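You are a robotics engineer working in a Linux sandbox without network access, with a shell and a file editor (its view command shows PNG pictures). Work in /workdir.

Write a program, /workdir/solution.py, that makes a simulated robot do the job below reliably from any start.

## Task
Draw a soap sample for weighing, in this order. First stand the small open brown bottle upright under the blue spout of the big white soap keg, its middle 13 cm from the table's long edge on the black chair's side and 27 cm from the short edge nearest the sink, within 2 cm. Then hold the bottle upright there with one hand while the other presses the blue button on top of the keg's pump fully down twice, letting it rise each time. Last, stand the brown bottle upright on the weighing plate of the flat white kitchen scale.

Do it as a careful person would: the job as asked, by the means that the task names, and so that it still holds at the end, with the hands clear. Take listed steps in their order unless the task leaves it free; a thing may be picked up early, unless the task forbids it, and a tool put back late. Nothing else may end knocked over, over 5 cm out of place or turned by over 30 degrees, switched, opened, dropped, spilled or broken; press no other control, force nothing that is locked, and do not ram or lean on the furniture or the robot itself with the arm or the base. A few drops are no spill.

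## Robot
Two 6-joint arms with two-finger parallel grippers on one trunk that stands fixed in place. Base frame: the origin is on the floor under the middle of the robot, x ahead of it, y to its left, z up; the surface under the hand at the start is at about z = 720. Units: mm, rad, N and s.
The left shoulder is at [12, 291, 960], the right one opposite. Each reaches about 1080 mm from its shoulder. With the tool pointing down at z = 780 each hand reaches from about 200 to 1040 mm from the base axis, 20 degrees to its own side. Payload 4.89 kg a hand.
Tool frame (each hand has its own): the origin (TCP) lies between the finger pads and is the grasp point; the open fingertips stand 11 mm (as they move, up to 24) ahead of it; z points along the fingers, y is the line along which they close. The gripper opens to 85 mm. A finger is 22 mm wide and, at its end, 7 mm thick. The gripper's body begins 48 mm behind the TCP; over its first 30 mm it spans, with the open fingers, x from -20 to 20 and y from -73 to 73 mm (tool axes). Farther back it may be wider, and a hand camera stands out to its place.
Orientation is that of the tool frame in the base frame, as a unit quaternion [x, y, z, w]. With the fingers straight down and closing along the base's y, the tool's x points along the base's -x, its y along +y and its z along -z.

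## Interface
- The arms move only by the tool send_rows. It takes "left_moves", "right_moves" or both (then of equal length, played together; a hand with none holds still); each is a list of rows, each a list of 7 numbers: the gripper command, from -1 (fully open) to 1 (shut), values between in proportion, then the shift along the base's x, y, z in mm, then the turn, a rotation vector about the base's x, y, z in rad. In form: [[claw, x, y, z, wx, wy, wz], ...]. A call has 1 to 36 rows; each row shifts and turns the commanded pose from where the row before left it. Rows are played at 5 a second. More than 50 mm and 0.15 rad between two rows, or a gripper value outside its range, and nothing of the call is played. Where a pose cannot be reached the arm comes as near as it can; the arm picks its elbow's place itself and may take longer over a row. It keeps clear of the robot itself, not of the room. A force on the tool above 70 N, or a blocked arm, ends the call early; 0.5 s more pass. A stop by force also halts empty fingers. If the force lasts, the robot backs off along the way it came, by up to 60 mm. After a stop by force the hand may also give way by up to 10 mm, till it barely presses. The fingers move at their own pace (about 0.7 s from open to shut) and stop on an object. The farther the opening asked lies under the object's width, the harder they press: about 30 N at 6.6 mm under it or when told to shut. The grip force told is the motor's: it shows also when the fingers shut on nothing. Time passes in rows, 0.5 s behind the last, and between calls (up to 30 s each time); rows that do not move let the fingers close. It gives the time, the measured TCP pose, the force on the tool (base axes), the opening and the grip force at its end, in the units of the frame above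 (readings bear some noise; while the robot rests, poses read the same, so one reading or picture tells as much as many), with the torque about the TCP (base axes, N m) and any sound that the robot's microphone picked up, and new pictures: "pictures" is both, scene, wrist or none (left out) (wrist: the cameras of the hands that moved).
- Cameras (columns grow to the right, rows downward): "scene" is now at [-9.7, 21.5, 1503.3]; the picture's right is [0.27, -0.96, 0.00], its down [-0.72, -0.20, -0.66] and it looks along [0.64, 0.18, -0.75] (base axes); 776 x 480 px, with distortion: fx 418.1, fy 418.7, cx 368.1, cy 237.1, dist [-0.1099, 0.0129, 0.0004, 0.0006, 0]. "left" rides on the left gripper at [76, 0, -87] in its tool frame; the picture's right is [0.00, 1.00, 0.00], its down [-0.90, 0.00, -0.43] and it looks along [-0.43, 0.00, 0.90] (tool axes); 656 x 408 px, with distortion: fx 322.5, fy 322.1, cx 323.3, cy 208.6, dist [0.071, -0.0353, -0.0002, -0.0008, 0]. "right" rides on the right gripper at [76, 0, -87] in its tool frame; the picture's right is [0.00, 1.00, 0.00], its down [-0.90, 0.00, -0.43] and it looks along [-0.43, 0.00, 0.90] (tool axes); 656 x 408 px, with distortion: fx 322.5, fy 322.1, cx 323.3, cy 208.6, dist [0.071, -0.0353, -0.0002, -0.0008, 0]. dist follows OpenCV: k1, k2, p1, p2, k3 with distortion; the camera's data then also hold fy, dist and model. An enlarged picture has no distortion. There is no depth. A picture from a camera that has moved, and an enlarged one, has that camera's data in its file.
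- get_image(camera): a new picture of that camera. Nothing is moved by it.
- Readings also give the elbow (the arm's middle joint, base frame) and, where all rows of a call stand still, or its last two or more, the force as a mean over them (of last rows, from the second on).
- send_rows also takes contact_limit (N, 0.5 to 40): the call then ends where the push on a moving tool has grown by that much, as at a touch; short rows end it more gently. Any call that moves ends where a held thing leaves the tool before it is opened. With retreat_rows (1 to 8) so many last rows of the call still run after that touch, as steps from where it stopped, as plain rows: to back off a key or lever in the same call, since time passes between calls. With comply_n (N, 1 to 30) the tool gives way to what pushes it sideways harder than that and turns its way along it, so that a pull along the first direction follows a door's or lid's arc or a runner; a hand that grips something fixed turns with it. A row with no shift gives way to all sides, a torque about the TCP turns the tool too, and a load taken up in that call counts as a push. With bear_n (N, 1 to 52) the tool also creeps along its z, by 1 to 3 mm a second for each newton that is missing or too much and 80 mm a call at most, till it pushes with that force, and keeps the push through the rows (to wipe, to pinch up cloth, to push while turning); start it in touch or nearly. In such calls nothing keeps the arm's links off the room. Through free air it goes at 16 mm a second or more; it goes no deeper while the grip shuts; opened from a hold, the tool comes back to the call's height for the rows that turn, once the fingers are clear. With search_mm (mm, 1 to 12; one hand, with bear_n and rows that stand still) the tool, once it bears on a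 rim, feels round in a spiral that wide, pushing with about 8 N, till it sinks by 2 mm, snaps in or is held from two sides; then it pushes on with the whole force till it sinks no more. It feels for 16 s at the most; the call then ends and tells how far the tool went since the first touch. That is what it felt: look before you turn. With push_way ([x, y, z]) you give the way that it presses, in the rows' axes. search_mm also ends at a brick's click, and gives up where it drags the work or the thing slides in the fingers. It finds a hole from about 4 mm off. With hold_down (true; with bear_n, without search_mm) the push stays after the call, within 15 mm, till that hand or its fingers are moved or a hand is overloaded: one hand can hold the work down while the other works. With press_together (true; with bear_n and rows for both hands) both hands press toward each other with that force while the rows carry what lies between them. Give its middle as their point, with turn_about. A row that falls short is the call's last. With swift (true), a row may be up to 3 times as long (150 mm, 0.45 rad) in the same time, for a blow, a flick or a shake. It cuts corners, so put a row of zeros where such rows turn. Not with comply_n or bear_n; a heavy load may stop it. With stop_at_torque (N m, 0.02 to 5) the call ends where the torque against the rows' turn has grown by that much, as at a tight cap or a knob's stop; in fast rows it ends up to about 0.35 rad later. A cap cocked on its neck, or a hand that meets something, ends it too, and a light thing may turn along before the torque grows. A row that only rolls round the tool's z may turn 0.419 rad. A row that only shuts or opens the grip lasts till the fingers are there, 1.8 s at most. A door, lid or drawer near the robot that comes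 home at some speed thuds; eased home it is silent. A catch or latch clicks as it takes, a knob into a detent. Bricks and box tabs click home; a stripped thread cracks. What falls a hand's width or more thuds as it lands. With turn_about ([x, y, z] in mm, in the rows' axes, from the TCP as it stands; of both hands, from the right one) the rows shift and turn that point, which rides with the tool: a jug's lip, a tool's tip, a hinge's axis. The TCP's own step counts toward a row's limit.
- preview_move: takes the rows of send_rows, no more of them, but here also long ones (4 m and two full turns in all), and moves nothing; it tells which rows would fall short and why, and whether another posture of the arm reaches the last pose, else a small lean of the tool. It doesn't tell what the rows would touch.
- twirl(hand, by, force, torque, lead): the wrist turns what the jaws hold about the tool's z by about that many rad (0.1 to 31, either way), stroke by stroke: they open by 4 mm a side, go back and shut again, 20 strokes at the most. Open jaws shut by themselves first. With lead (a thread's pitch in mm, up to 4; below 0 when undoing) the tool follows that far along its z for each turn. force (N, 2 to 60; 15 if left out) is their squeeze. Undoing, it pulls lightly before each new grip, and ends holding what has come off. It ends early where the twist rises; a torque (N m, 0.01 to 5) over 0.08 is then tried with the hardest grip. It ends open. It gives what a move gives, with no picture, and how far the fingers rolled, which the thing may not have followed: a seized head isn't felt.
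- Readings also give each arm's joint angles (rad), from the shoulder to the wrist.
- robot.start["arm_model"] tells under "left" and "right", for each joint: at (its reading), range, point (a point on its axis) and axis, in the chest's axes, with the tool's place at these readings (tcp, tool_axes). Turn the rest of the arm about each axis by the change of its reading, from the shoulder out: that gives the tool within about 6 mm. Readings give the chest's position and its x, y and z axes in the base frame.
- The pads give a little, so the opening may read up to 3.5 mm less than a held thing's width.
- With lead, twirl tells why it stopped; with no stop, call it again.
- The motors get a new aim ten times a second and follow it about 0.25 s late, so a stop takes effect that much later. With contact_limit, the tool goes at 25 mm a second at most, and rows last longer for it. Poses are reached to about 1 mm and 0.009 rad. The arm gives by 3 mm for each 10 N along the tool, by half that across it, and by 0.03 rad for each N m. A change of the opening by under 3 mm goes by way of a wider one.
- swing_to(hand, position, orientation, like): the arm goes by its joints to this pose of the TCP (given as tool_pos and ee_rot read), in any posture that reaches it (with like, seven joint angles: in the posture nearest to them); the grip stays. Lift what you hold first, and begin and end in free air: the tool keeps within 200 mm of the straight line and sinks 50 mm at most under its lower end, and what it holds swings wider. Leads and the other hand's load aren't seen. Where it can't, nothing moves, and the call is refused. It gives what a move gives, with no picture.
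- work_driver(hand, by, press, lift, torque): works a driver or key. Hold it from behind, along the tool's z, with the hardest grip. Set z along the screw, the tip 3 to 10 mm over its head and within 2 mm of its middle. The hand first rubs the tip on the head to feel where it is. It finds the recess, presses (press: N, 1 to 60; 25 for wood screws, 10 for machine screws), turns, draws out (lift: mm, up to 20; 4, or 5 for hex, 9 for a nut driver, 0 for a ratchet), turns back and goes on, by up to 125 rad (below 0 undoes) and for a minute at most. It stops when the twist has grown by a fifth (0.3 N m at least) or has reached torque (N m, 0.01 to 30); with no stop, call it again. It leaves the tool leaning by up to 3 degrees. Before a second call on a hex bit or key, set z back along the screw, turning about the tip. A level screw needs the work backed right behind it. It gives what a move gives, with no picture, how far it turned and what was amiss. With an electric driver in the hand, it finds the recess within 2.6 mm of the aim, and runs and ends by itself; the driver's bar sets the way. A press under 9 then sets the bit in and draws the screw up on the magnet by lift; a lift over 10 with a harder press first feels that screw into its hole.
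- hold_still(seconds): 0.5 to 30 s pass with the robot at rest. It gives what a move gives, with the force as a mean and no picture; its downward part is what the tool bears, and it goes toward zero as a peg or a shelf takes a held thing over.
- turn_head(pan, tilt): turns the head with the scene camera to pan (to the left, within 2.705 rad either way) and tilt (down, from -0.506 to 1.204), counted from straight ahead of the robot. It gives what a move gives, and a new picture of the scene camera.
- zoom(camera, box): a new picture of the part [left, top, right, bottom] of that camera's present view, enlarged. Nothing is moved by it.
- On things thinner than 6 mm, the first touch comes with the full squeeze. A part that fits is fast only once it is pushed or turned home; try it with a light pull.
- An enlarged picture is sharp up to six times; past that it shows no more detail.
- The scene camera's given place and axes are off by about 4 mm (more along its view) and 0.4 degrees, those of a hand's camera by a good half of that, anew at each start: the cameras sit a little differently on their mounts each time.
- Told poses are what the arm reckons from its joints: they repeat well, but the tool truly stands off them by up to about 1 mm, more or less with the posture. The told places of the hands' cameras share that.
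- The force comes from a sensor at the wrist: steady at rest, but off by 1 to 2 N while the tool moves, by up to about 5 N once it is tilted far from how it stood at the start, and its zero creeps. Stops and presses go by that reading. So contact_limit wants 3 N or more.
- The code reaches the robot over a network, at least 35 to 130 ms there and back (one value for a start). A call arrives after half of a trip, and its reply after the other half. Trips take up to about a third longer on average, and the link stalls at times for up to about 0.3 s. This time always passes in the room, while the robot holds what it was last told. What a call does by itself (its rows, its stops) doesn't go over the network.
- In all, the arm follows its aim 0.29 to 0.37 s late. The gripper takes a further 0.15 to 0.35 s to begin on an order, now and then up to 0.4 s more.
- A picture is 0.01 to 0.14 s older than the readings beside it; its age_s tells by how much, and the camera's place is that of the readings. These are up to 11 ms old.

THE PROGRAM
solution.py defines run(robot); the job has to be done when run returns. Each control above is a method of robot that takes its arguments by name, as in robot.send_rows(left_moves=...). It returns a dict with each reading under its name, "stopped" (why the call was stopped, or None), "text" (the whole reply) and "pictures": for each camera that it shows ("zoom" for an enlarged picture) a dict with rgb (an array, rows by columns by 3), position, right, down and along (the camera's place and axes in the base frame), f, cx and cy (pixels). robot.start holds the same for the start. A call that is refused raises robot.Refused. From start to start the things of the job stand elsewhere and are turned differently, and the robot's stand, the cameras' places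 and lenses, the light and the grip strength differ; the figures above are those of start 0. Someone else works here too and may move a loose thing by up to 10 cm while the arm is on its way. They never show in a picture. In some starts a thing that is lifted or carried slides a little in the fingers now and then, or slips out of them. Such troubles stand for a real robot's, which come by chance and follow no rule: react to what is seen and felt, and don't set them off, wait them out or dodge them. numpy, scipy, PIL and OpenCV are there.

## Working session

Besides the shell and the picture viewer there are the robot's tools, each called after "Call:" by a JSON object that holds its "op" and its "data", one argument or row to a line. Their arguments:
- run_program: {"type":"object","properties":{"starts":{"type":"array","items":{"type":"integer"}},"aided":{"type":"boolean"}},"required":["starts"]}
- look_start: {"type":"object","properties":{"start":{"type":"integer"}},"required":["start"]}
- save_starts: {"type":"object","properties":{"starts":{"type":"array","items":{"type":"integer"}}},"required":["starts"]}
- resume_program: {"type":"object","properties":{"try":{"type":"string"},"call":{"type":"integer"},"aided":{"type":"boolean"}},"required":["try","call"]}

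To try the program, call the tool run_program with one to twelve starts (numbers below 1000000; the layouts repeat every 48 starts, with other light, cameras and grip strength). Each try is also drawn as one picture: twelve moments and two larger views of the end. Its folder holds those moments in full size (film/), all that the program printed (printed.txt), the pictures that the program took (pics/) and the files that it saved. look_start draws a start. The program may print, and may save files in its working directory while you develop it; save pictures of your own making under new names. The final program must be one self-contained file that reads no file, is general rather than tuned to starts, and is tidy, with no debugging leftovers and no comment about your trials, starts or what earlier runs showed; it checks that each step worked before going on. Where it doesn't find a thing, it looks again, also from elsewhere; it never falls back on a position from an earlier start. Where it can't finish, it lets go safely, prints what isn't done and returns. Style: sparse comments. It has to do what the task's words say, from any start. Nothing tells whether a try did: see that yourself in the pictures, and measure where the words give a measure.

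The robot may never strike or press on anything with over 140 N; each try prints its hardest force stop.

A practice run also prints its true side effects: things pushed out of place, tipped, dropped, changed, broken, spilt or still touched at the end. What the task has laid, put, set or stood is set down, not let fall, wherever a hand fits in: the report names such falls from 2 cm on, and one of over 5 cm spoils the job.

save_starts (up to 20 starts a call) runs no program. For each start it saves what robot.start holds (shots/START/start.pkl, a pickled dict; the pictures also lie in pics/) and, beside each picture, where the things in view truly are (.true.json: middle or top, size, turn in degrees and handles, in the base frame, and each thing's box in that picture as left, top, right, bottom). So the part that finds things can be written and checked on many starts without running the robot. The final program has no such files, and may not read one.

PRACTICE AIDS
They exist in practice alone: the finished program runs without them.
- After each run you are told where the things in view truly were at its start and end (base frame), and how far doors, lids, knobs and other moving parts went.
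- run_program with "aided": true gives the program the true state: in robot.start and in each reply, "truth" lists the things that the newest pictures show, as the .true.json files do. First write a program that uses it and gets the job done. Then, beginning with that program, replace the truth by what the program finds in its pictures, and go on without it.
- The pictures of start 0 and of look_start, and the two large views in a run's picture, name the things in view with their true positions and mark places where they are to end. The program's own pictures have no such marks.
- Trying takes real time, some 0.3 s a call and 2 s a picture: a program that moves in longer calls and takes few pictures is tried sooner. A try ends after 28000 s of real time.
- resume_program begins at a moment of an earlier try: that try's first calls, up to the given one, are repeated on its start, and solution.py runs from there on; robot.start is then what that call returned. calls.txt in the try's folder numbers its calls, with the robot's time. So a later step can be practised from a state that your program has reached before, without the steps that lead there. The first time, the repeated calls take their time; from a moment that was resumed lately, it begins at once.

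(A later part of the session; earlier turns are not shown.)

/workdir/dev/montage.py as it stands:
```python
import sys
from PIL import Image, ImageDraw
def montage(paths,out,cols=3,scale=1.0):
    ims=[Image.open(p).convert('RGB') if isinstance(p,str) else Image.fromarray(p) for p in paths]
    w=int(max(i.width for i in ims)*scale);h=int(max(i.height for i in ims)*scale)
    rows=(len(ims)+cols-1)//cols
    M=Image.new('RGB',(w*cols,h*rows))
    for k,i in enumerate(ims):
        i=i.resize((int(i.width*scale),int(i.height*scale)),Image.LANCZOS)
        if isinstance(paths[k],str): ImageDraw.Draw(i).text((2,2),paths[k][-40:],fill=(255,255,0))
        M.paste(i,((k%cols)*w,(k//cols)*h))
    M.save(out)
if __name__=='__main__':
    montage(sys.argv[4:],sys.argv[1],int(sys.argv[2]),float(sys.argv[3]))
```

Call:
{"op": "run_program", "data": {
  "starts": [0],
  "aided": true
}}

```text
start 0: the program ran to its end; ended at 18 s after 13 calls; force stops 0; side effects: none; picture: runs/002_start0/film.png
truly, at the start (base frame, mm): brown bottle middle [783.0, 10.0, 770.0], turned 105.0 degrees; filling spot top [820.0, -60.0, 720.0], turned 180.0 degrees; soap pump middle [820.0, -210.0, 1040.0], slid to -0.0 (shut 0.0, open 40.0); kitchen scale pan top [623.0, 190.0, 738.0], turned -90.0 degrees
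truly, at the end (base frame, mm): brown bottle middle [783.0, 10.0, 770.0], turned 105.0 degrees; filling spot top [820.0, -60.0, 720.0], turned 180.0 degrees; soap pump middle [820.0, -210.0, 1040.0], slid to -0.0 (shut 0.0, open 40.0); kitchen scale pan top [623.0, 190.0, 738.0], turned -90.0 degrees; sponge middle [775.0, 110.0, 736.0]; kitchen scale middle [605.0, 190.0, 729.0], turned -90.0 degrees; nail brush middle [880.0, 110.0, 737.0], turned -95.0 degrees; kitchen scale tare button middle [519.0, 135.0, 739.0], slid to -0.0 (shut 0.0, open 2.0); measuring jug middle [850.0, 290.0, 792.0], turned -100.0 degrees; soap keg middle [820.0, -177.0, 855.0], turned 180.0 degrees; small bottle middle [592.0, 363.0, 772.0], turned 100.0 degrees; small bottle middle [513.0, 360.0, 772.0], turned 60.0 degrees; bottle cap middle [530.0, -180.0, 817.0], turned 180.0 degrees; small bottle middle [588.0, 435.0, 772.0], turned 20.0 degrees; bottle cap middle [605.0, -250.0, 817.0], turned 180.0 degrees; small soap bottle middle [530.0, -180.0, 772.0], turned 180.0 degrees
truly, parts that move: soap pump slides from 0 (shut) to 40 (open) mm: -0 at the start, -0 to -0 on the way, -0 at the end; kitchen scale tare button slides from 0 (shut) to 2 (open) mm: -0 at the start, -0 to -0 on the way, -0 at the end
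os: [699.9, 119.9, 940.4]
left_ee_rot: [0.378, 0.892, -0.098, 0.228]
left_ft_force: [0.5, -0.2, -1.1]
left_wrist_torque: [-0.04, -0.02, 0.01]
left_gripper_width: 85.1
left_grip_force: 0.1
left_joint angles: [0.143, 0.431, 0.0, 1.777, 2.615, 1.271, -0.595]
left_elbow: [234.9, 387.9, 1346.0]
right_tool_pos: [699.3, -210.8, 1200.9]
right_ee_rot: [0.0, 1.0, 0.0, 0.0]
right_ft_force: [-0.2, -0.4, 0.5]
right_wrist_torque: [0.04, -0.02, 0.01]
right_gripper_width: 85.1
right_grip_force: 0.1
right_joint angles: [0.115, 0.435, 0.0, 0.885, 1.321, 1.571, 0.117]
right_elbow: [237.0, -391.8, 1345.2]
right joints allow a turn about the tool's z of: [2.793, -3.142]
chest position: [-0.2, -0.0, 959.8]
chest axes: [[1.0, 0.0, 0.0], [0.0, 1.0, 0.0], [0.0, 0.0, 1.0]]
head pan, tilt: [0.002, 0.799]
['stopped', 'text', 't', 'left_tool_pos', 'left_ee_rot', 'left_ft_force', 'left_wrist_torque', 'left_gripper_width', 'left_grip_force', 'left_joint angles', 'left_elbow', 'right_tool_pos', 'right_ee_rot', 'right_ft_force', 'right_wrist_torque', 'right_gripper_width', 'right_grip_force', 'right_joint angles', 'right_elbow', "right joints allow a turn about the tool's z of", 'chest position', 'chest axes', 'head pan, tilt', 'truth', 'pictures']
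t: 18.3
left_tool_pos: [700.1, 120.1, 940.3]
left_ee_rot: [0.378, 0.892, -0.098, 0.228]
left_ft_force: [0.0, 0.1, -0.7]
left_wrist_torque: [-0.04, -0.06, 0.04]
left_gripper_width: 85.1
left_grip_force: 0.1
left_joint angles: [0.143, 0.431, 0.0, 1.777, 2.615, 1.271, -0.595]
left_elbow: [234.9, 387.9, 1346.0]
right_tool_pos: [819.7, -209.6, 1130.1]
right_ee_rot: [0.001, 1.0, -0.001, 0.002]
right_ft_force: [0.0, -0.5, 0.5]
right_wrist_torque: [0.05, 0.0, 0.02]
right_gripper_width: 0.0
right_grip_force: 24.1
right_joint angles: [0.099, 0.785, 0.0, 0.499, 1.286, 1.573, 0.101]
right_elbow: [358.2, -382.7, 1261.1]
right joints allow a turn about the tool's z of: [2.967, -3.142]
chest position: [-0.2, 0.1, 959.8]
chest axes: [[1.0, 0.0, 0.0], [0.0, 1.0, -0.0001], [0.0, 0.0001, 1.0]]
head pan, tilt: [0.002, 0.799]
['stopped', 'text', 't', 'left_tool_pos', 'left_ee_rot', 'left_ft_force', 'left_wrist_torque', 'left_gripper_width', 'left_grip_force', 'left_joint angles', 'left_elbow', 'right_tool_pos', 'right_ee_rot', 'right_ft_force', 'right_wrist_torque', 'right_gripper_width', 'right_grip_force', 'right_joint angles', 'right_elbow', "right joints allow a turn about the tool's z of", 'chest position', 'chest axes', 'head pan, tilt', 'truth', 'pictures']
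```

```bash
cd /workdir; ls -R runs/002_start0 | head -60; cat runs/002_start0/calls.txt; grep -n "position'" runs/002_start0/printed.txt | cut -c1-700; python3 dev/montage.py dev/m1.png 2 1 runs/002_start0/pics/*zoom*.png
```

```text
runs/002_start0:
calls.txt
explore.pkl
film
film.png
pics
printed.txt
solution.py

runs/002_start0/film:
00_0s.png
01_0s.png
02_5s.png
03_5s.png
04_11s.png
05_11s.png
06_13s.png
07_13s.png
08_18s.png
09_18s.png
10_18s.png
11_18s.png

runs/002_start0/pics:
000_left.json
000_left.png
000_right.json
000_right.png
000_scene.json
000_scene.png
003_scene.json
003_scene.png
004_zoom.json
004_zoom.png
005_zoom.json
005_zoom.png
006_zoom.json
006_zoom.png
007_zoom.json
007_zoom.png
008_left.json
008_left.png
009_left.json
009_left.png
010_left.json
010_left.png
012_left.json
012_left.png
012_scene.json
012_scene.png
013_right.json
013_right.png
014_right.json
014_right.png
014_scene.json
014_scene.png
1 1.9 s send_rows
2 3.9 s send_rows
3 5.2 s turn_head
4 5.3 s zoom
5 5.4 s zoom
6 5.5 s zoom
7 5.6 s zoom
8 8.0 s send_rows
9 9.6 s send_rows
10 11.3 s send_rows
11 13.5 s send_rows
12 16.7 s send_rows
13 18.3 s send_rows
23:['stopped', 'text', 't', 'left_tool_pos', 'left_ee_rot', 'left_ft_force', 'left_wrist_torque', 'left_gripper_width', 'left_grip_force', 'left_joint angles', 'left_elbow', 'right_tool_pos', 'right_ee_rot', 'right_ft_force', 'right_wrist_torque', 'right_gripper_width', 'right_grip_force', 'right_joint angles', 'right_elbow', "right joints allow a turn about the tool's z of", 'chest position', 'chest axes', 'head pan, tilt', 'truth', 'pictures']
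45:['stopped', 'text', 't', 'left_tool_pos', 'left_ee_rot', 'left_ft_force', 'left_wrist_torque', 'left_gripper_width', 'left_grip_force', 'left_joint angles', 'left_elbow', 'right_tool_pos', 'right_ee_rot', 'right_ft_force', 'right_wrist_torque', 'right_gripper_width', 'right_grip_force', 'right_joint angles', 'right_elbow', "left joints allow a turn about the tool's z of", 'chest position', 'chest axes', 'head pan, tilt', 'truth', 'pictures']
66:2.45 times; it has an f, cx and cy of its own {'position': array([-4.4000e+00,  1.0000e-01,  1.5071e+03]), 'right': array([ 0.0014, -1.    ,  0.    ]), 'down': array([-0.7165, -0.001 , -0.6976]), 'along': array([ 0.6976,  0.001 , -0.7165]), 'f': 1025.5, 'cx': 191.3, 'cy': 348.2, 'age_s': 0.047, 'rgb': (481, 776, 3)}
67:2.96 times; it has an f, cx and cy of its own {'position': array([-4.4000e+00,  1.0000e-01,  1.5071e+03]), 'right': array([ 0.0014, -1.    ,  0.    ]), 'down': array([-0.7165, -0.001 , -0.6976]), 'along': array([ 0.6976,  0.001 , -0.7165]), 'f': 1236.8, 'cx': 503.6, 'cy': 201.4, 'age_s': 0.034, 'rgb': (481, 776, 3)}
68:2.72 times; it has an f, cx and cy of its own {'position': array([-4.4000e+00,  1.0000e-01,  1.5071e+03]), 'right': array([ 0.0014, -1.    ,  0.    ]), 'down': array([-0.7165, -0.001 , -0.6976]), 'along': array([ 0.6976,  0.001 , -0.7165]), 'f': 1138.6, 'cx': 168.7, 'cy': 19.7, 'age_s': 0.044, 'rgb': (481, 776, 3)}
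69:2.53 times; it has an f, cx and cy of its own {'position': array([-4.4000e+00,  1.0000e-01,  1.5071e+03]), 'right': array([ 0.0014, -1.    ,  0.    ]), 'down': array([-0.7165, -0.001 , -0.6976]), 'along': array([ 0.6976,  0.001 , -0.7165]), 'f': 1059.3, 'cx': 795.2, 'cy': 232.9, 'age_s': 0.041, 'rgb': (481, 776, 3)}
91:['stopped', 'text', 't', 'left_tool_pos', 'left_ee_rot', 'left_ft_force', 'left_wrist_torque', 'left_gripper_width', 'left_grip_force', 'left_joint angles', 'left_elbow', 'right_tool_pos', 'right_ee_rot', 'right_ft_force', 'right_wrist_torque', 'right_gripper_width', 'right_grip_force', 'right_joint angles', 'right_elbow', "left joints allow a turn about the tool's z of", 'chest position', 'chest axes', 'head pan, tilt', 'truth', 'pictures']
113:['stopped', 'text', 't', 'left_tool_pos', 'left_ee_rot', 'left_ft_force', 'left_wrist_torque', 'left_gripper_width', 'left_grip_force', 'left_joint angles', 'left_elbow', 'right_tool_pos', 'right_ee_rot', 'right_ft_force', 'right_wrist_torque', 'right_gripper_width', 'right_grip_force', 'right_joint angles', 'right_elbow', "left joints allow a turn about the tool's z of", 'chest position', 'chest axes', 'head pan, tilt', 'truth', 'pictures']
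135:['stopped', 'text', 't', 'left_tool_pos', 'left_ee_rot', 'left_ft_force', 'left_wrist_torque', 'left_gripper_width', 'left_grip_force', 'left_joint angles', 'left_elbow', 'right_tool_pos', 'right_ee_rot', 'right_ft_force', 'right_wrist_torque', 'right_gripper_width', 'right_grip_force', 'right_joint angles', 'right_elbow', "left joints allow a turn about the tool's z of", 'chest position', 'chest axes', 'head pan, tilt', 'truth', 'pictures']
157:['stopped', 'text', 't', 'left_tool_pos', 'left_ee_rot', 'left_ft_force', 'left_wrist_torque', 'left_gripper_width', 'left_grip_force', 'left_joint angles', 'left_elbow', 'right_tool_pos', 'right_ee_rot', 'right_ft_force', 'right_wrist_torque', 'right_gripper_width', 'right_grip_force', 'right_joint angles', 'right_elbow', "left joints allow a turn about the tool's z of", 'chest position', 'chest axes', 'head pan, tilt', 'truth', 'pictures']
179:['stopped', 'text', 't', 'left_tool_pos', 'left_ee_rot', 'left_ft_force', 'left_wrist_torque', 'left_gripper_width', 'left_grip_force', 'left_joint angles', 'left_elbow', 'right_tool_pos', 'right_ee_rot', 'right_ft_force', 'right_wrist_torque', 'right_gripper_width', 'right_grip_force', 'right_joint angles', 'right_elbow', "right joints allow a turn about the tool's z of", 'chest position', 'chest axes', 'head pan, tilt', 'truth', 'pictures']
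201:['stopped', 'text', 't', 'left_tool_pos', 'left_ee_rot', 'left_ft_force', 'left_wrist_torque', 'left_gripper_width', 'left_grip_force', 'left_joint angles', 'left_elbow', 'right_tool_pos', 'right_ee_rot', 'right_ft_force', 'right_wrist_torque', 'right_gripper_width', 'right_grip_force', 'right_joint angles', 'right_elbow', "right joints allow a turn about the tool's z of", 'chest position', 'chest axes', 'head pan, tilt', 'truth', 'pictures']
```

View /workdir/runs/002_start0/film.png

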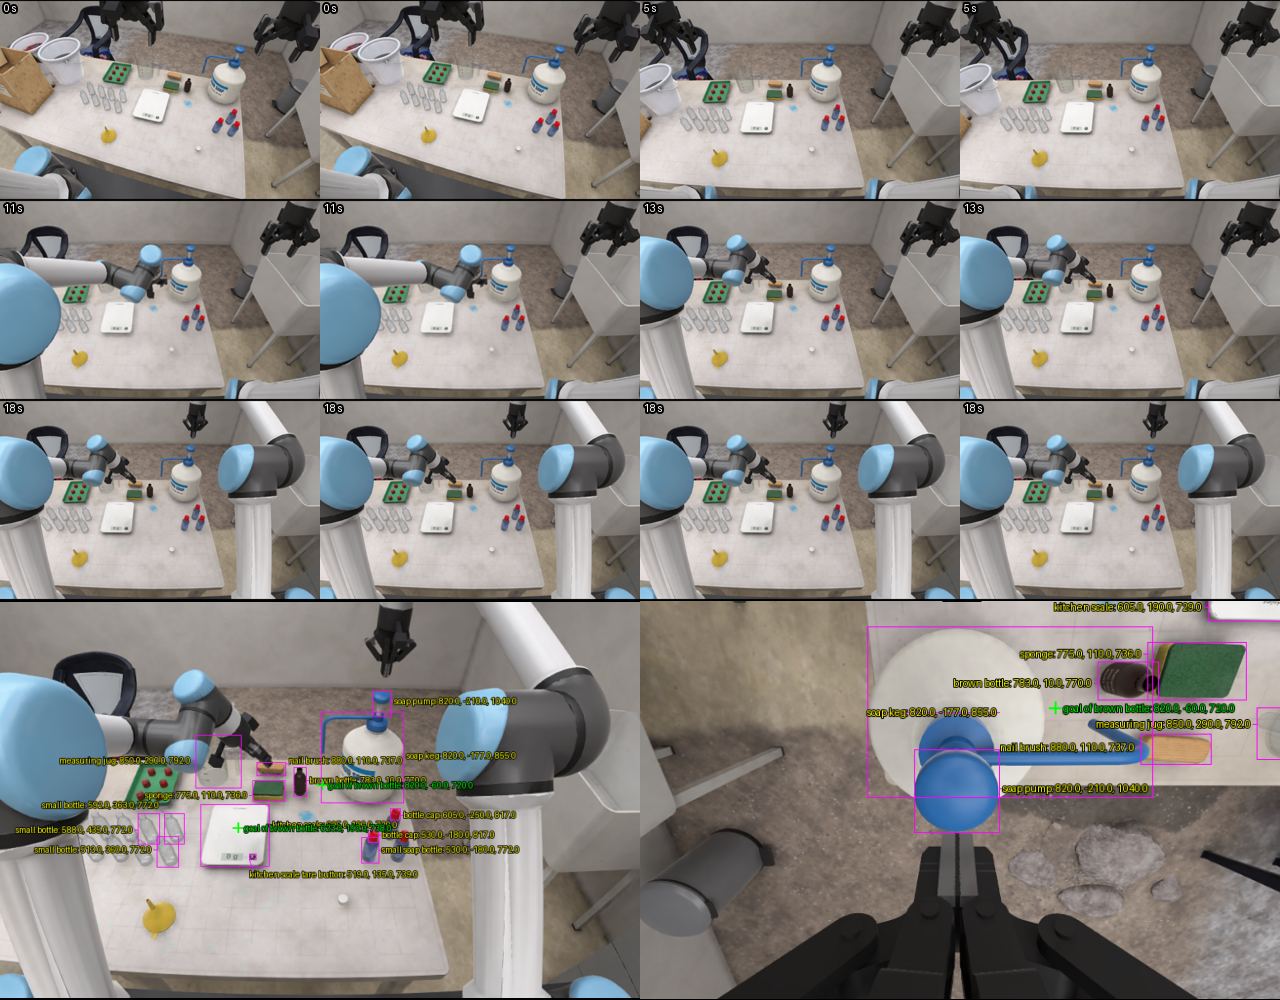

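View /workdir/dev/m1.png

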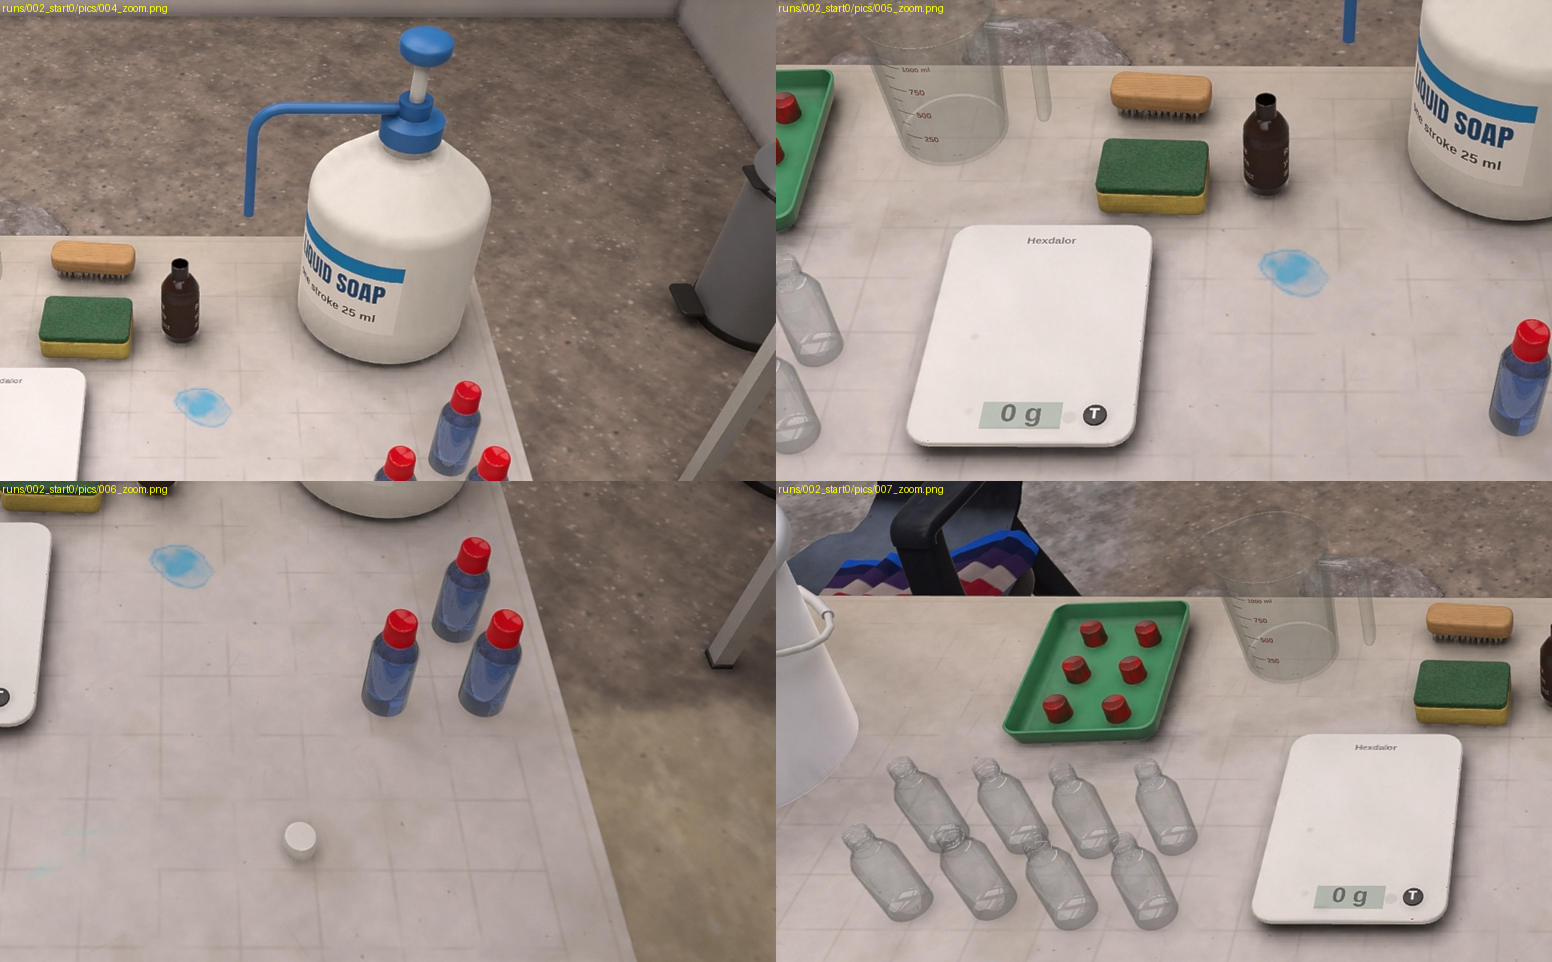

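```bash
cd /workdir; python3 dev/montage.py dev/m1.png 3 1 runs/002_start0/pics/0{08,09,10,12}_left.png runs/002_start0/pics/01{3,4}_right.png
python3 - <<'E'
import pickle
log=pickle.load(open('runs/002_start0/explore.pkl','rb'))
seen={}
for r in log:
    t=r.get('truth')
    if t is None: continue
    if isinstance(t,dict): t=t.get('things',t)
    for x in t:
        k=(x['name'],tuple(x.get('centre',x.get('top'))))
        if k not in seen: seen[k]=1; print({a:b for a,b in x.items() if a!='box'})
E
sed -n 60,70p runs/002_start0/printed.txt | cut -c1-200
```

```text
{'name': 'brown bottle', 'centre': [783.0, 10.0, 770.0], 'size': [40.0, 40.0, 100.0], 'yaw': 105.0, 'tilt': 0, 'foot_top_z': [720.0, 820.0]}
{'name': 'filling spot', 'top': [820.0, -60.0, 720.0], 'size': [60.0, 60.0], 'yaw': 180.0}
{'name': 'soap pump', 'centre': [820.0, -210.0, 1040.0], 'handles': [[820.0, -210.0, 1055.0]], 'moves': 'slides', 'axis': [0.0, 0.0, -1.0], 'now': -0.0, 'shut_open': [0.0, 40.0]}
{'name': 'kitchen scale pan', 'top': [623.0, 190.0, 738.0], 'size': [146.0, 140.0], 'yaw': -90.0}
{'name': 'kitchen scale tare button', 'centre': [519.0, 135.0, 739.0], 'handles': [[519.0, 135.0, 741.0]], 'moves': 'slides', 'axis': [0.0, 0.0, -1.0], 'now': -0.0, 'shut_open': [0.0, 2.0]}
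{'name': 'kitchen scale', 'centre': [605.0, 190.0, 729.0], 'size': [170.0, 220.0, 18.0], 'yaw': -90.0, 'tilt': 0, 'foot_top_z': [720.0, 738.0]}
{'name': 'small bottle', 'centre': [592.0, 363.0, 772.0], 'size': [38.0, 38.0, 105.0], 'yaw': 100.0, 'tilt': 0, 'foot_top_z': [720.0, 825.0]}
{'name': 'small bottle', 'centre': [513.0, 360.0, 772.0], 'size': [38.0, 38.0, 105.0], 'yaw': 60.0, 'tilt': 0, 'foot_top_z': [720.0, 825.0]}
{'name': 'small bottle', 'centre': [512.0, 431.0, 772.0], 'size': [38.0, 38.0, 105.0], 'yaw': -20.0, 'tilt': 0, 'foot_top_z': [720.0, 825.0]}
{'name': 'small bottle', 'centre': [588.0, 435.0, 772.0], 'size': [38.0, 38.0, 105.0], 'yaw': 20.0, 'tilt': 0, 'foot_top_z': [720.0, 825.0]}
{'name': 'sponge', 'centre': [775.0, 110.0, 736.0], 'corners': [[803.0, 64.0, 723.0], [807.0, 153.0, 723.0], [747.0, 156.0, 723.0], [743.0, 66.0, 737.0]], 'top_z': 752.0}
{'name': 'funnel', 'centre': [343.0, 350.0, 764.0], 'size': [94.0, 80.0, 88.0], 'yaw': 180.0, 'tilt': 0, 'foot_top_z': [720.0, 807.0]}
{'name': 'measuring jug', 'centre': [850.0, 290.0, 792.0], 'size': [173.0, 120.0, 145.0], 'yaw': -100.0, 'tilt': 0, 'foot_top_z': [720.0, 865.0], 'handles': [[836.0, 210.0, 800.0]]}
{'name': 'small bottle', 'centre': [593.0, 502.0, 772.0], 'size': [38.0, 38.0, 105.0], 'yaw': -60.0, 'tilt': 0, 'foot_top_z': [720.0, 825.0]}
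{'name': 'small bottle', 'centre': [522.0, 505.0, 772.0], 'size': [38.0, 38.0, 105.0], 'yaw': -100.0, 'tilt': 0, 'foot_top_z': [720.0, 825.0]}
{'name': 'bottle cap', 'centre': [530.0, -180.0, 817.0], 'size': [26.0, 26.0, 20.0], 'yaw': 180.0, 'tilt': 0, 'foot_top_z': [807.0, 827.0]}
{'name': 'small soap bottle', 'centre': [530.0, -180.0, 772.0], 'size': [38.0, 38.0, 105.0], 'yaw': 180.0, 'tilt': 0, 'foot_top_z': [720.0, 825.0]}
{'name': 'bottle cap', 'centre': [605.0, -250.0, 817.0], 'size': [26.0, 26.0, 20.0], 'yaw': 180.0, 'tilt': 0, 'foot_top_z': [807.0, 827.0]}
{'name': 'nail brush', 'centre': [880.0, 110.0, 737.0], 'size': [95.0, 36.0, 34.0], 'yaw': -95.0, 'tilt': 0, 'foot_top_z': [720.0, 754.0]}
{'name': 'brown bottle cap', 'centre': [400.0, -100.0, 728.0], 'size': [24.0, 24.0, 16.0], 'yaw': 180.0, 'tilt': 0, 'foot_top_z': [720.0, 736.0]}
{'name': 'bottle cap', 'centre': [530.0, -260.0, 817.0], 'size': [26.0, 26.0, 20.0], 'yaw': 180.0, 'tilt': 0, 'foot_top_z': [807.0, 827.0]}
{'name': 'soap keg', 'centre': [820.0, -177.0, 855.0], 'size': [180.0, 247.0, 270.0], 'yaw': 180.0, 'tilt': 0, 'foot_top_z': [720.0, 990.0]}
{'name': 'small soap bottle', 'centre': [605.0, -250.0, 772.0], 'size': [38.0, 38.0, 105.0], 'yaw': 180.0, 'tilt': 0, 'foot_top_z': [720.0, 825.0]}
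{'name': 'small soap bottle', 'centre': [530.0, -260.0, 772.0], 'size': [38.0, 38.0, 105.0], 'yaw': 180.0, 'tilt': 0, 'foot_top_z': [720.0, 825.0]}
right_grip_force: 0.1
right_joint angles: [-0.298, -0.253, 0.0, 1.511, 1.258, 1.571, -0.297]
right_elbow: [-40.0, -382.1, 1370.9]
chest position: [-0.2, -0.0, 959.8]
chest axes: [[1.0, 0.0, 0.0], [0.0, 1.0, 0.0], [0.0, 0.0, 1.0]]
head pan, tilt: [0.002, 0.799]
2.45 times; it has an f, cx and cy of its own {'position': array([-4.4000e+00,  1.0000e-01,  1.5071e+03]), 'right': array([ 0.0014, -1.    ,  0.    ]), 'down': array([-0.7165, -0.001 , -0.6976]), 'alo
2.96 times; it has an f, cx and cy of its own {'position': array([-4.4000e+00,  1.0000e-01,  1.5071e+03]), 'right': array([ 0.0014, -1.    ,  0.    ]), 'down': array([-0.7165, -0.001 , -0.6976]), 'alo
2.72 times; it has an f, cx and cy of its own {'position': array([-4.4000e+00,  1.0000e-01,  1.5071e+03]), 'right': array([ 0.0014, -1.    ,  0.    ]), 'down': array([-0.7165, -0.001 , -0.6976]), 'alo
2.53 times; it has an f, cx and cy of its own {'position': array([-4.4000e+00,  1.0000e-01,  1.5071e+03]), 'right': array([ 0.0014, -1.    ,  0.    ]), 'down': array([-0.7165, -0.001 , -0.6976]), 'alo
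t: 8.0
```

View /workdir/dev/m1.png

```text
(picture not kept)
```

```bash
cd /workdir; cat > dev/cam.py <<'E'
import numpy as np, cv2
def K(p): return np.array([[p['f'],0,p['cx']],[0,p.get('fy',p['f']),p['cy']],[0,0,1.]])
def D(p): return np.array(p.get('dist',np.zeros(5)),float)
def A(p): return np.array([p['right'],p['down'],p['along']],float)
def ray(p,uv):
    n=cv2.undistortPoints(np.array(uv,float).reshape(-1,1,2),K(p),D(p)).reshape(-1,2)
    d=np.c_[n,np.ones(len(n))]@A(p); return d/np.linalg.norm(d,axis=1,keepdims=True)
def proj(p,X):
    c=(np.array(X,float).reshape(-1,3)-p['position'])@A(p).T
    return cv2.projectPoints(c,np.zeros(3),np.zeros(3),K(p),D(p))[0].reshape(-1,2)
def onplane(p,uv,z,ax=2):
    d=ray(p,uv); o=np.array(p['position']); return o+d*((z-o[ax])/d[:,ax])[:,None]
def tri(obs):
    M=np.zeros((3,3));b=np.zeros(3)
    for p,uv in obs:
        d=ray(p,uv)[0];P=np.eye(3)-np.outer(d,d);M+=P;b+=P@p['position']
    return np.linalg.solve(M,b)
E
python3 - <<'E'
import pickle,sys
sys.path.insert(0,'dev')
from cam import *
np.set_printoptions(precision=1,suppress=True)
log=pickle.load(open('runs/002_start0/explore.pkl','rb'))
P=[(i,c,p) for i,r in enumerate(log) for c,p in r.get('pictures',{}).items()]
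print([(i,c) for i,c,p in P])
g=lambda i,c: log[i]['pictures'][c]
z=g(3,'zoom');z2=g(4,'zoom');l10=g(9,'left');l12=g(10,'left');r13=g(11,'right');r14=g(12,'right')
print('tip',tri([(z,(248.5,214)),(l10,(1575-1312,268)),(l12,(284,699-408)),(r13,(1085-656,610-408)),(r14,(1777-1312,534-408))]))
print('button',tri([(z,(427,46)),(r13,(981-656,693-408)),(r14,(1636-1312,603-408))]))
print('btn dia',onplane(r14,[(1593-1312,603-408),(1679-1312,603-408)],1045))
print('tube',onplane(z,[(243.5,212),(254,212),(330,103),(330,113)],820,0))
print('far edge',onplane(z,[(20,236),(290,237)],720),'right',onplane(z,[(480,300),(530,475)],720))
print('bottle',onplane(z2,[(1255-776,100),(1277-776,100),(1244-776,140),(1289-776,140)],783,0))
from PIL import Image
Image.fromarray(np.hstack([cv2.resize(l12['rgb'][120:240,260:350],None,fx=6,fy=6,interpolation=cv2.INTER_CUBIC),cv2.resize(z2['rgb'][85:205,445:535],None,fx=6,fy=6,interpolation=cv2.INTER_CUBIC)])).save('dev/m1.png')
E
```

```text
[(2, 'scene'), (3, 'zoom'), (4, 'zoom'), (5, 'zoom'), (6, 'zoom'), (7, 'left'), (8, 'left'), (9, 'left'), (10, 'scene'), (10, 'left'), (11, 'right'), (12, 'scene'), (12, 'right')]
tip [817.2 -57.8 856.5]
button [ 819.1 -208.8 1044. ]
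btn dia [[ 817.6 -234.9 1045. ]
 [ 817.6 -184.9 1045. ]]
tube [[ 820.   -51.7  858.4]
 [ 820.   -62.3  858.4]
 [ 820.  -127.   985.7]
 [ 820.  -128.1  974.9]]
far edge [[ 949.4  206.8  720. ]
 [ 948.  -116.7  720. ]] right [[ 837.9 -322.8  720. ]
 [ 593.2 -322.9  720. ]]
bottle [[783.   21.9 820.7]
 [783.    3.4 820.7]
 [783.   32.1 774.8]
 [783.   -6.9 774.8]]
```

View /workdir/dev/m1.png

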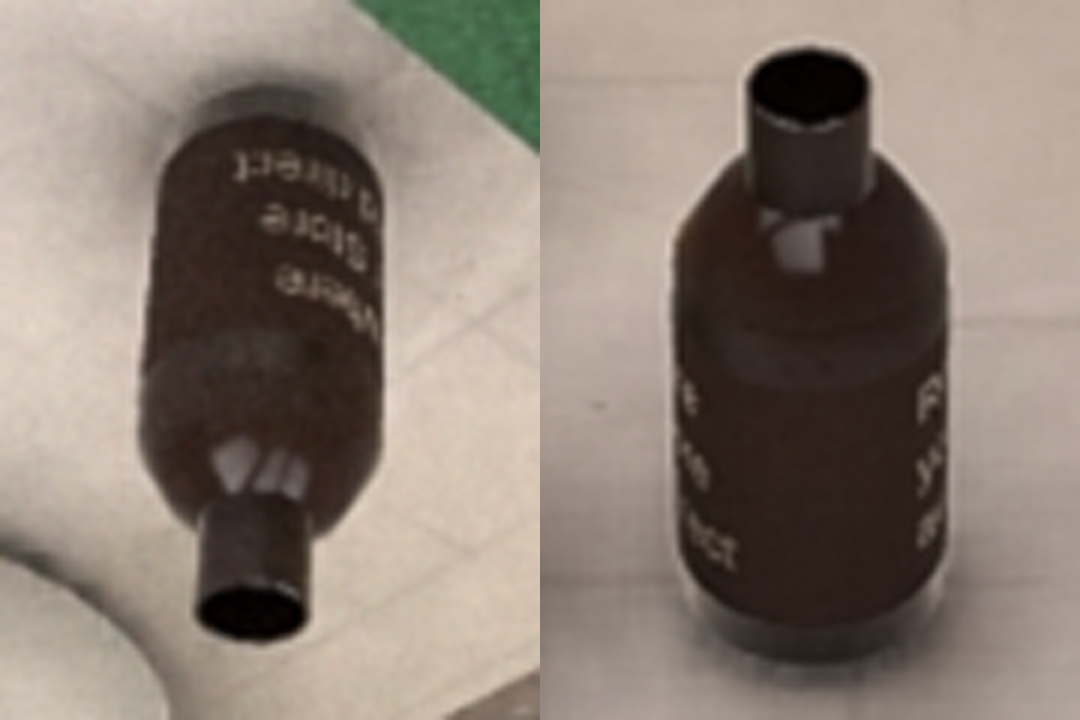

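```bash
cd /workdir; cat > solution.py <<'E'
import numpy as np, pickle
from scipy.spatial.transform import Rotation as Rot
def att(az,tilt): return Rot.from_rotvec([0,0,np.radians(az)])*Rot.from_rotvec([0,-np.radians(tilt),0])*Rot.from_quat([0,1,0,0])
def run(robot):
    st=dict(robot.start); log=[]
    def go(hand,p,R=None,g=-1,pics=None,step=40,still=0,**kw):
        p0=np.array(st[hand+'_tool_pos']);R0=Rot.from_quat(st[hand+'_ee_rot'])
        w=np.zeros(3) if R is None else (R*R0.inv()).as_rotvec()
        d=np.array(p)-p0
        n=int(max(1,np.ceil(np.linalg.norm(d)/step),np.ceil(np.linalg.norm(w)/.12)))
        kw[hand+'_moves']=[[g,*map(float,d/n),*map(float,w/n)]]*n+[[g,0,0,0,0,0,0]]*still
        if pics: kw['pictures']=pics
        r=robot.send_rows(**kw); st.update(r); print(r['t'],np.round(p,1),r[hand+'_tool_pos'],r[hand+'_ft_force'],r['stopped'],[x.get('now') for x in r.get('truth',[]) if x['name']=='soap pump'])
        log.append(r); return r
    go('right',[450,-400,1250])
    robot.turn_head(pan=0.0,tilt=0.8)
    go('left',[500,-60,1050],att(-90,80),g=-0.6)
    r=robot.zoom(camera='scene',box=[230,120,500,290]); log.append(r)
    go('left',[500,0,1100],att(0,0),g=-0.6)
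    r=robot.zoom(camera='scene',box=[230,50,500,220]); log.append(r)
    go('left',[450,350,1200],att(0,0))
    R=att(15,28)
    top=np.array([820,-210,1055.])-R.apply([11,0,24])
    go('right',top+[0,0,30],R,g=1,pics='both')
    r=go('right',top+[0,0,-15],R,g=1,pics='scene',contact_limit=3,step=3);print(r['text'])
    for d in (5,10,20,30,38,42,45,48,51,54):
        r=go('right',top-[0,0,d],R,g=1,step=4,still=2,pics='scene')
        if np.linalg.norm(r['right_ft_force'])>48: break
    r=robot.zoom(camera='scene',box=[330,80,560,290]); log.append(r)
    for d in (30,10,-10):
        r=go('right',top-[0,0,d],R,g=1,step=8,still=2,pics='scene')
    r=robot.zoom(camera='scene',box=[330,80,560,290]); log.append(r)
    pickle.dump(log,open('explore.pkl','wb'))
E
```

```text
(no output)
```

Call:
{"op": "run_program", "data": {
  "starts": [0],
  "aided": true
}}

```text
start 0: the program ran to its end; ended at 43 s after 23 calls; force stops 0; side effects: spilled 25 ml or g; something was spilt; picture: runs/003_start0/film.png
truly, at the start (base frame, mm): brown bottle middle [783.0, 10.0, 770.0], turned 105.0 degrees; filling spot top [820.0, -60.0, 720.0], turned 180.0 degrees; soap pump middle [820.0, -210.0, 1040.0], slid to -0.0 (shut 0.0, open 40.0); kitchen scale pan top [623.0, 190.0, 738.0], turned -90.0 degrees
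truly, at the end (base frame, mm): brown bottle middle [783.0, 10.0, 770.0], turned 105.0 degrees; filling spot top [820.0, -60.0, 720.0], turned 180.0 degrees; soap pump middle [820.0, -210.0, 1040.0], slid to -0.0 (shut 0.0, open 40.0); kitchen scale pan top [623.0, 190.0, 738.0], turned -90.0 degrees; soap keg middle [820.0, -177.0, 855.0], turned 180.0 degrees; bottle cap middle [605.0, -250.0, 817.0], turned 180.0 degrees; small soap bottle middle [605.0, -250.0, 772.0], turned 180.0 degrees; bottle cap middle [530.0, -180.0, 817.0], turned 180.0 degrees; bottle cap middle [530.0, -260.0, 817.0], turned 180.0 degrees; small soap bottle middle [530.0, -180.0, 772.0], turned 180.0 degrees; small soap bottle middle [530.0, -260.0, 772.0], turned 180.0 degrees; small bottle middle [513.0, 360.0, 772.0], turned 60.0 degrees; small bottle middle [512.0, 431.0, 772.0], turned -20.0 degrees
truly, parts that move: soap pump slides from 0 (shut) to 40 (open) mm: -0 at the start, -0 to 40 on the way, -0 at the end; kitchen scale tare button slides from 0 (shut) to 2 (open) mm: -0 at the start, -0 to -0 on the way, -0 at the end
[ 500  -60 1050] [500.7, -59.1, 1049.6] [-0.1, 1.9, -1.3] None [-0.0]
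11.6 [ 500    0 1100] [500.6, 0.5, 1101.1] [0.5, 0.5, 0.1] None [-0.0]
14.5 [ 450  350 1200] [448.8, 350.4, 1199.7] [0.8, -0.3, 0.0] None [-0.0]
18.3 [ 818.5 -210.4 1111.4] [818.3, -210.8, 1111.4] [-0.4, -1.0, 0.4] None [-0.0]
21.6 [ 818.5 -210.4 1066.4] [818.1, -211.1, 1081.4] [0.1, -0.7, 1.0] stopped in row 13 (right hand): the force on the tool changed by as much as was asked; the commanded pose now lies on the row's line, as far along as the tool got [-0.0]
t: 21.6
left_tool_pos: [449.6, 350.4, 1199.6]
left_ee_rot: [-0.001, 1.0, 0.0, -0.002]
left_ft_force: [0.6, 0.4, -0.2]
left_wrist_torque: [-0.06, 0.09, 0.0]
left_gripper_width: 85.1
left_grip_force: 0.0
left_joint angles: [-0.169, -0.267, 0.0, 1.653, 1.382, 1.571, -0.166]
left_elbow: [-49.1, 394.1, 1370.1]
right_tool_pos: [818.1, -211.1, 1081.4]
right_ee_rot: [-0.126, 0.962, 0.031, 0.24]
right_ft_force: [0.1, -0.7, 1.0]
right_wrist_torque: [0.05, 0.11, 0.06]
right_gripper_width: 0.0
right_grip_force: 19.8
right_joint angles: [0.07, 0.463, 0.0, 1.344, 2.288, 1.484, -0.168]
right_elbow: [248.9, -400.0, 1340.1]
right joints allow a turn about the tool's z of: [3.142, -2.793]
chest position: [-0.2, -0.0, 959.8]
chest axes: [[1.0, 0.0, 0.0], [0.0, 1.0, 0.0], [0.0, 0.0, 1.0]]
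head pan, tilt: [-0.002, 0.801]
stopped in row 13 (right hand): the force on the tool changed by as much as was asked; the commanded pose now lies on the row's line, as far along as the tool got
23.1 [ 818.5 -210.4 1076.4] [818.1, -211.0, 1079.2] [-0.2, -1.4, 5.5] None [2.0]
24.7 [ 818.5 -210.4 1071.4] [818.7, -210.5, 1072.8] [-3.2, -3.9, 7.8] None [8.6]
26.4 [ 818.5 -210.4 1061.4] [818.3, -210.6, 1063.4] [-1.3, -3.8, 10.8] None [17.7]
28.4 [ 818.5 -210.4 1051.4] [818.6, -210.7, 1053.7] [0.2, -3.8, 14.2] None [27.6]
30.1 [ 818.5 -210.4 1043.4] [818.5, -210.5, 1045.2] [-0.4, -3.0, 17.6] None [36.0]
31.7 [ 818.5 -210.4 1039.4] [818.5, -210.8, 1041.1] [-0.5, -4.8, 20.3] None [40.0]
33.3 [ 818.5 -210.4 1036.4] [818.4, -210.5, 1041.0] [-0.6, -2.9, 29.1] None [40.0]
34.8 [ 818.5 -210.4 1033.4] [818.4, -210.8, 1040.9] [-1.3, -4.6, 40.0] None [40.0]
36.6 [ 818.5 -210.4 1030.4] [818.4, -210.5, 1040.8] [-1.9, -4.4, 58.0] None [40.0]
38.2 [ 818.5 -210.4 1051.4] [818.8, -210.5, 1040.9] [-0.6, -6.0, 40.9] None [40.0]
40.2 [ 818.5 -210.4 1071.4] [818.9, -210.4, 1054.9] [2.4, -5.5, 13.2] None [26.2]
43.2 [ 818.5 -210.4 1091.4] [817.9, -208.0, 1083.8] [-1.0, -1.0, 0.7] None [-0.0]
```

```bash
cd /workdir; python3 - <<'E'
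import pickle,sys
sys.path.insert(0,'dev')
from cam import *
from montage import montage
from scipy.spatial.transform import Rotation as Rot
log=pickle.load(open('runs/003_start0/explore.pkl','rb'))
ims=[];last=None
for r in log:
    if 'left_tool_pos' in r: last=r
    if 'zoom' in r.get('pictures',{}):
        p=r['pictures']['zoom'];im=p['rgb'].copy()
        if len(ims)<2:
            R=Rot.from_quat(last['left_ee_rot']);t=np.array(last['left_tool_pos'])
            def box(lo,hi,col):
                c=np.array([[x,y,z] for x in(lo[0],hi[0]) for y in (lo[1],hi[1]) for z in (lo[2],hi[2])],float)
                u=proj(p,R.apply(c)+t).round().astype(int)
                for i in range(8):
                    for b in(1,2,4):
                        if not i&b: cv2.line(im,tuple(u[i]),tuple(u[i|b]),col,1)
            box([61,-15,-117],[91,15,-87],(255,255,0));box([-20,-73,-78],[20,73,-48],(0,255,0))
            for z in (-78,-110,-142):
                a=np.linspace(0,6.3,40);u=proj(p,R.apply(np.c_[38*np.cos(a),38*np.sin(a),a*0+z])+t).round().astype(np.int32)
                cv2.polylines(im,[u],False,(255,0,0))
            im=(255*(im/255.)**0.6).astype(np.uint8)
        ims.append(im)
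montage(ims,'dev/m1.png',2)
E
```

```text
(no output)
```

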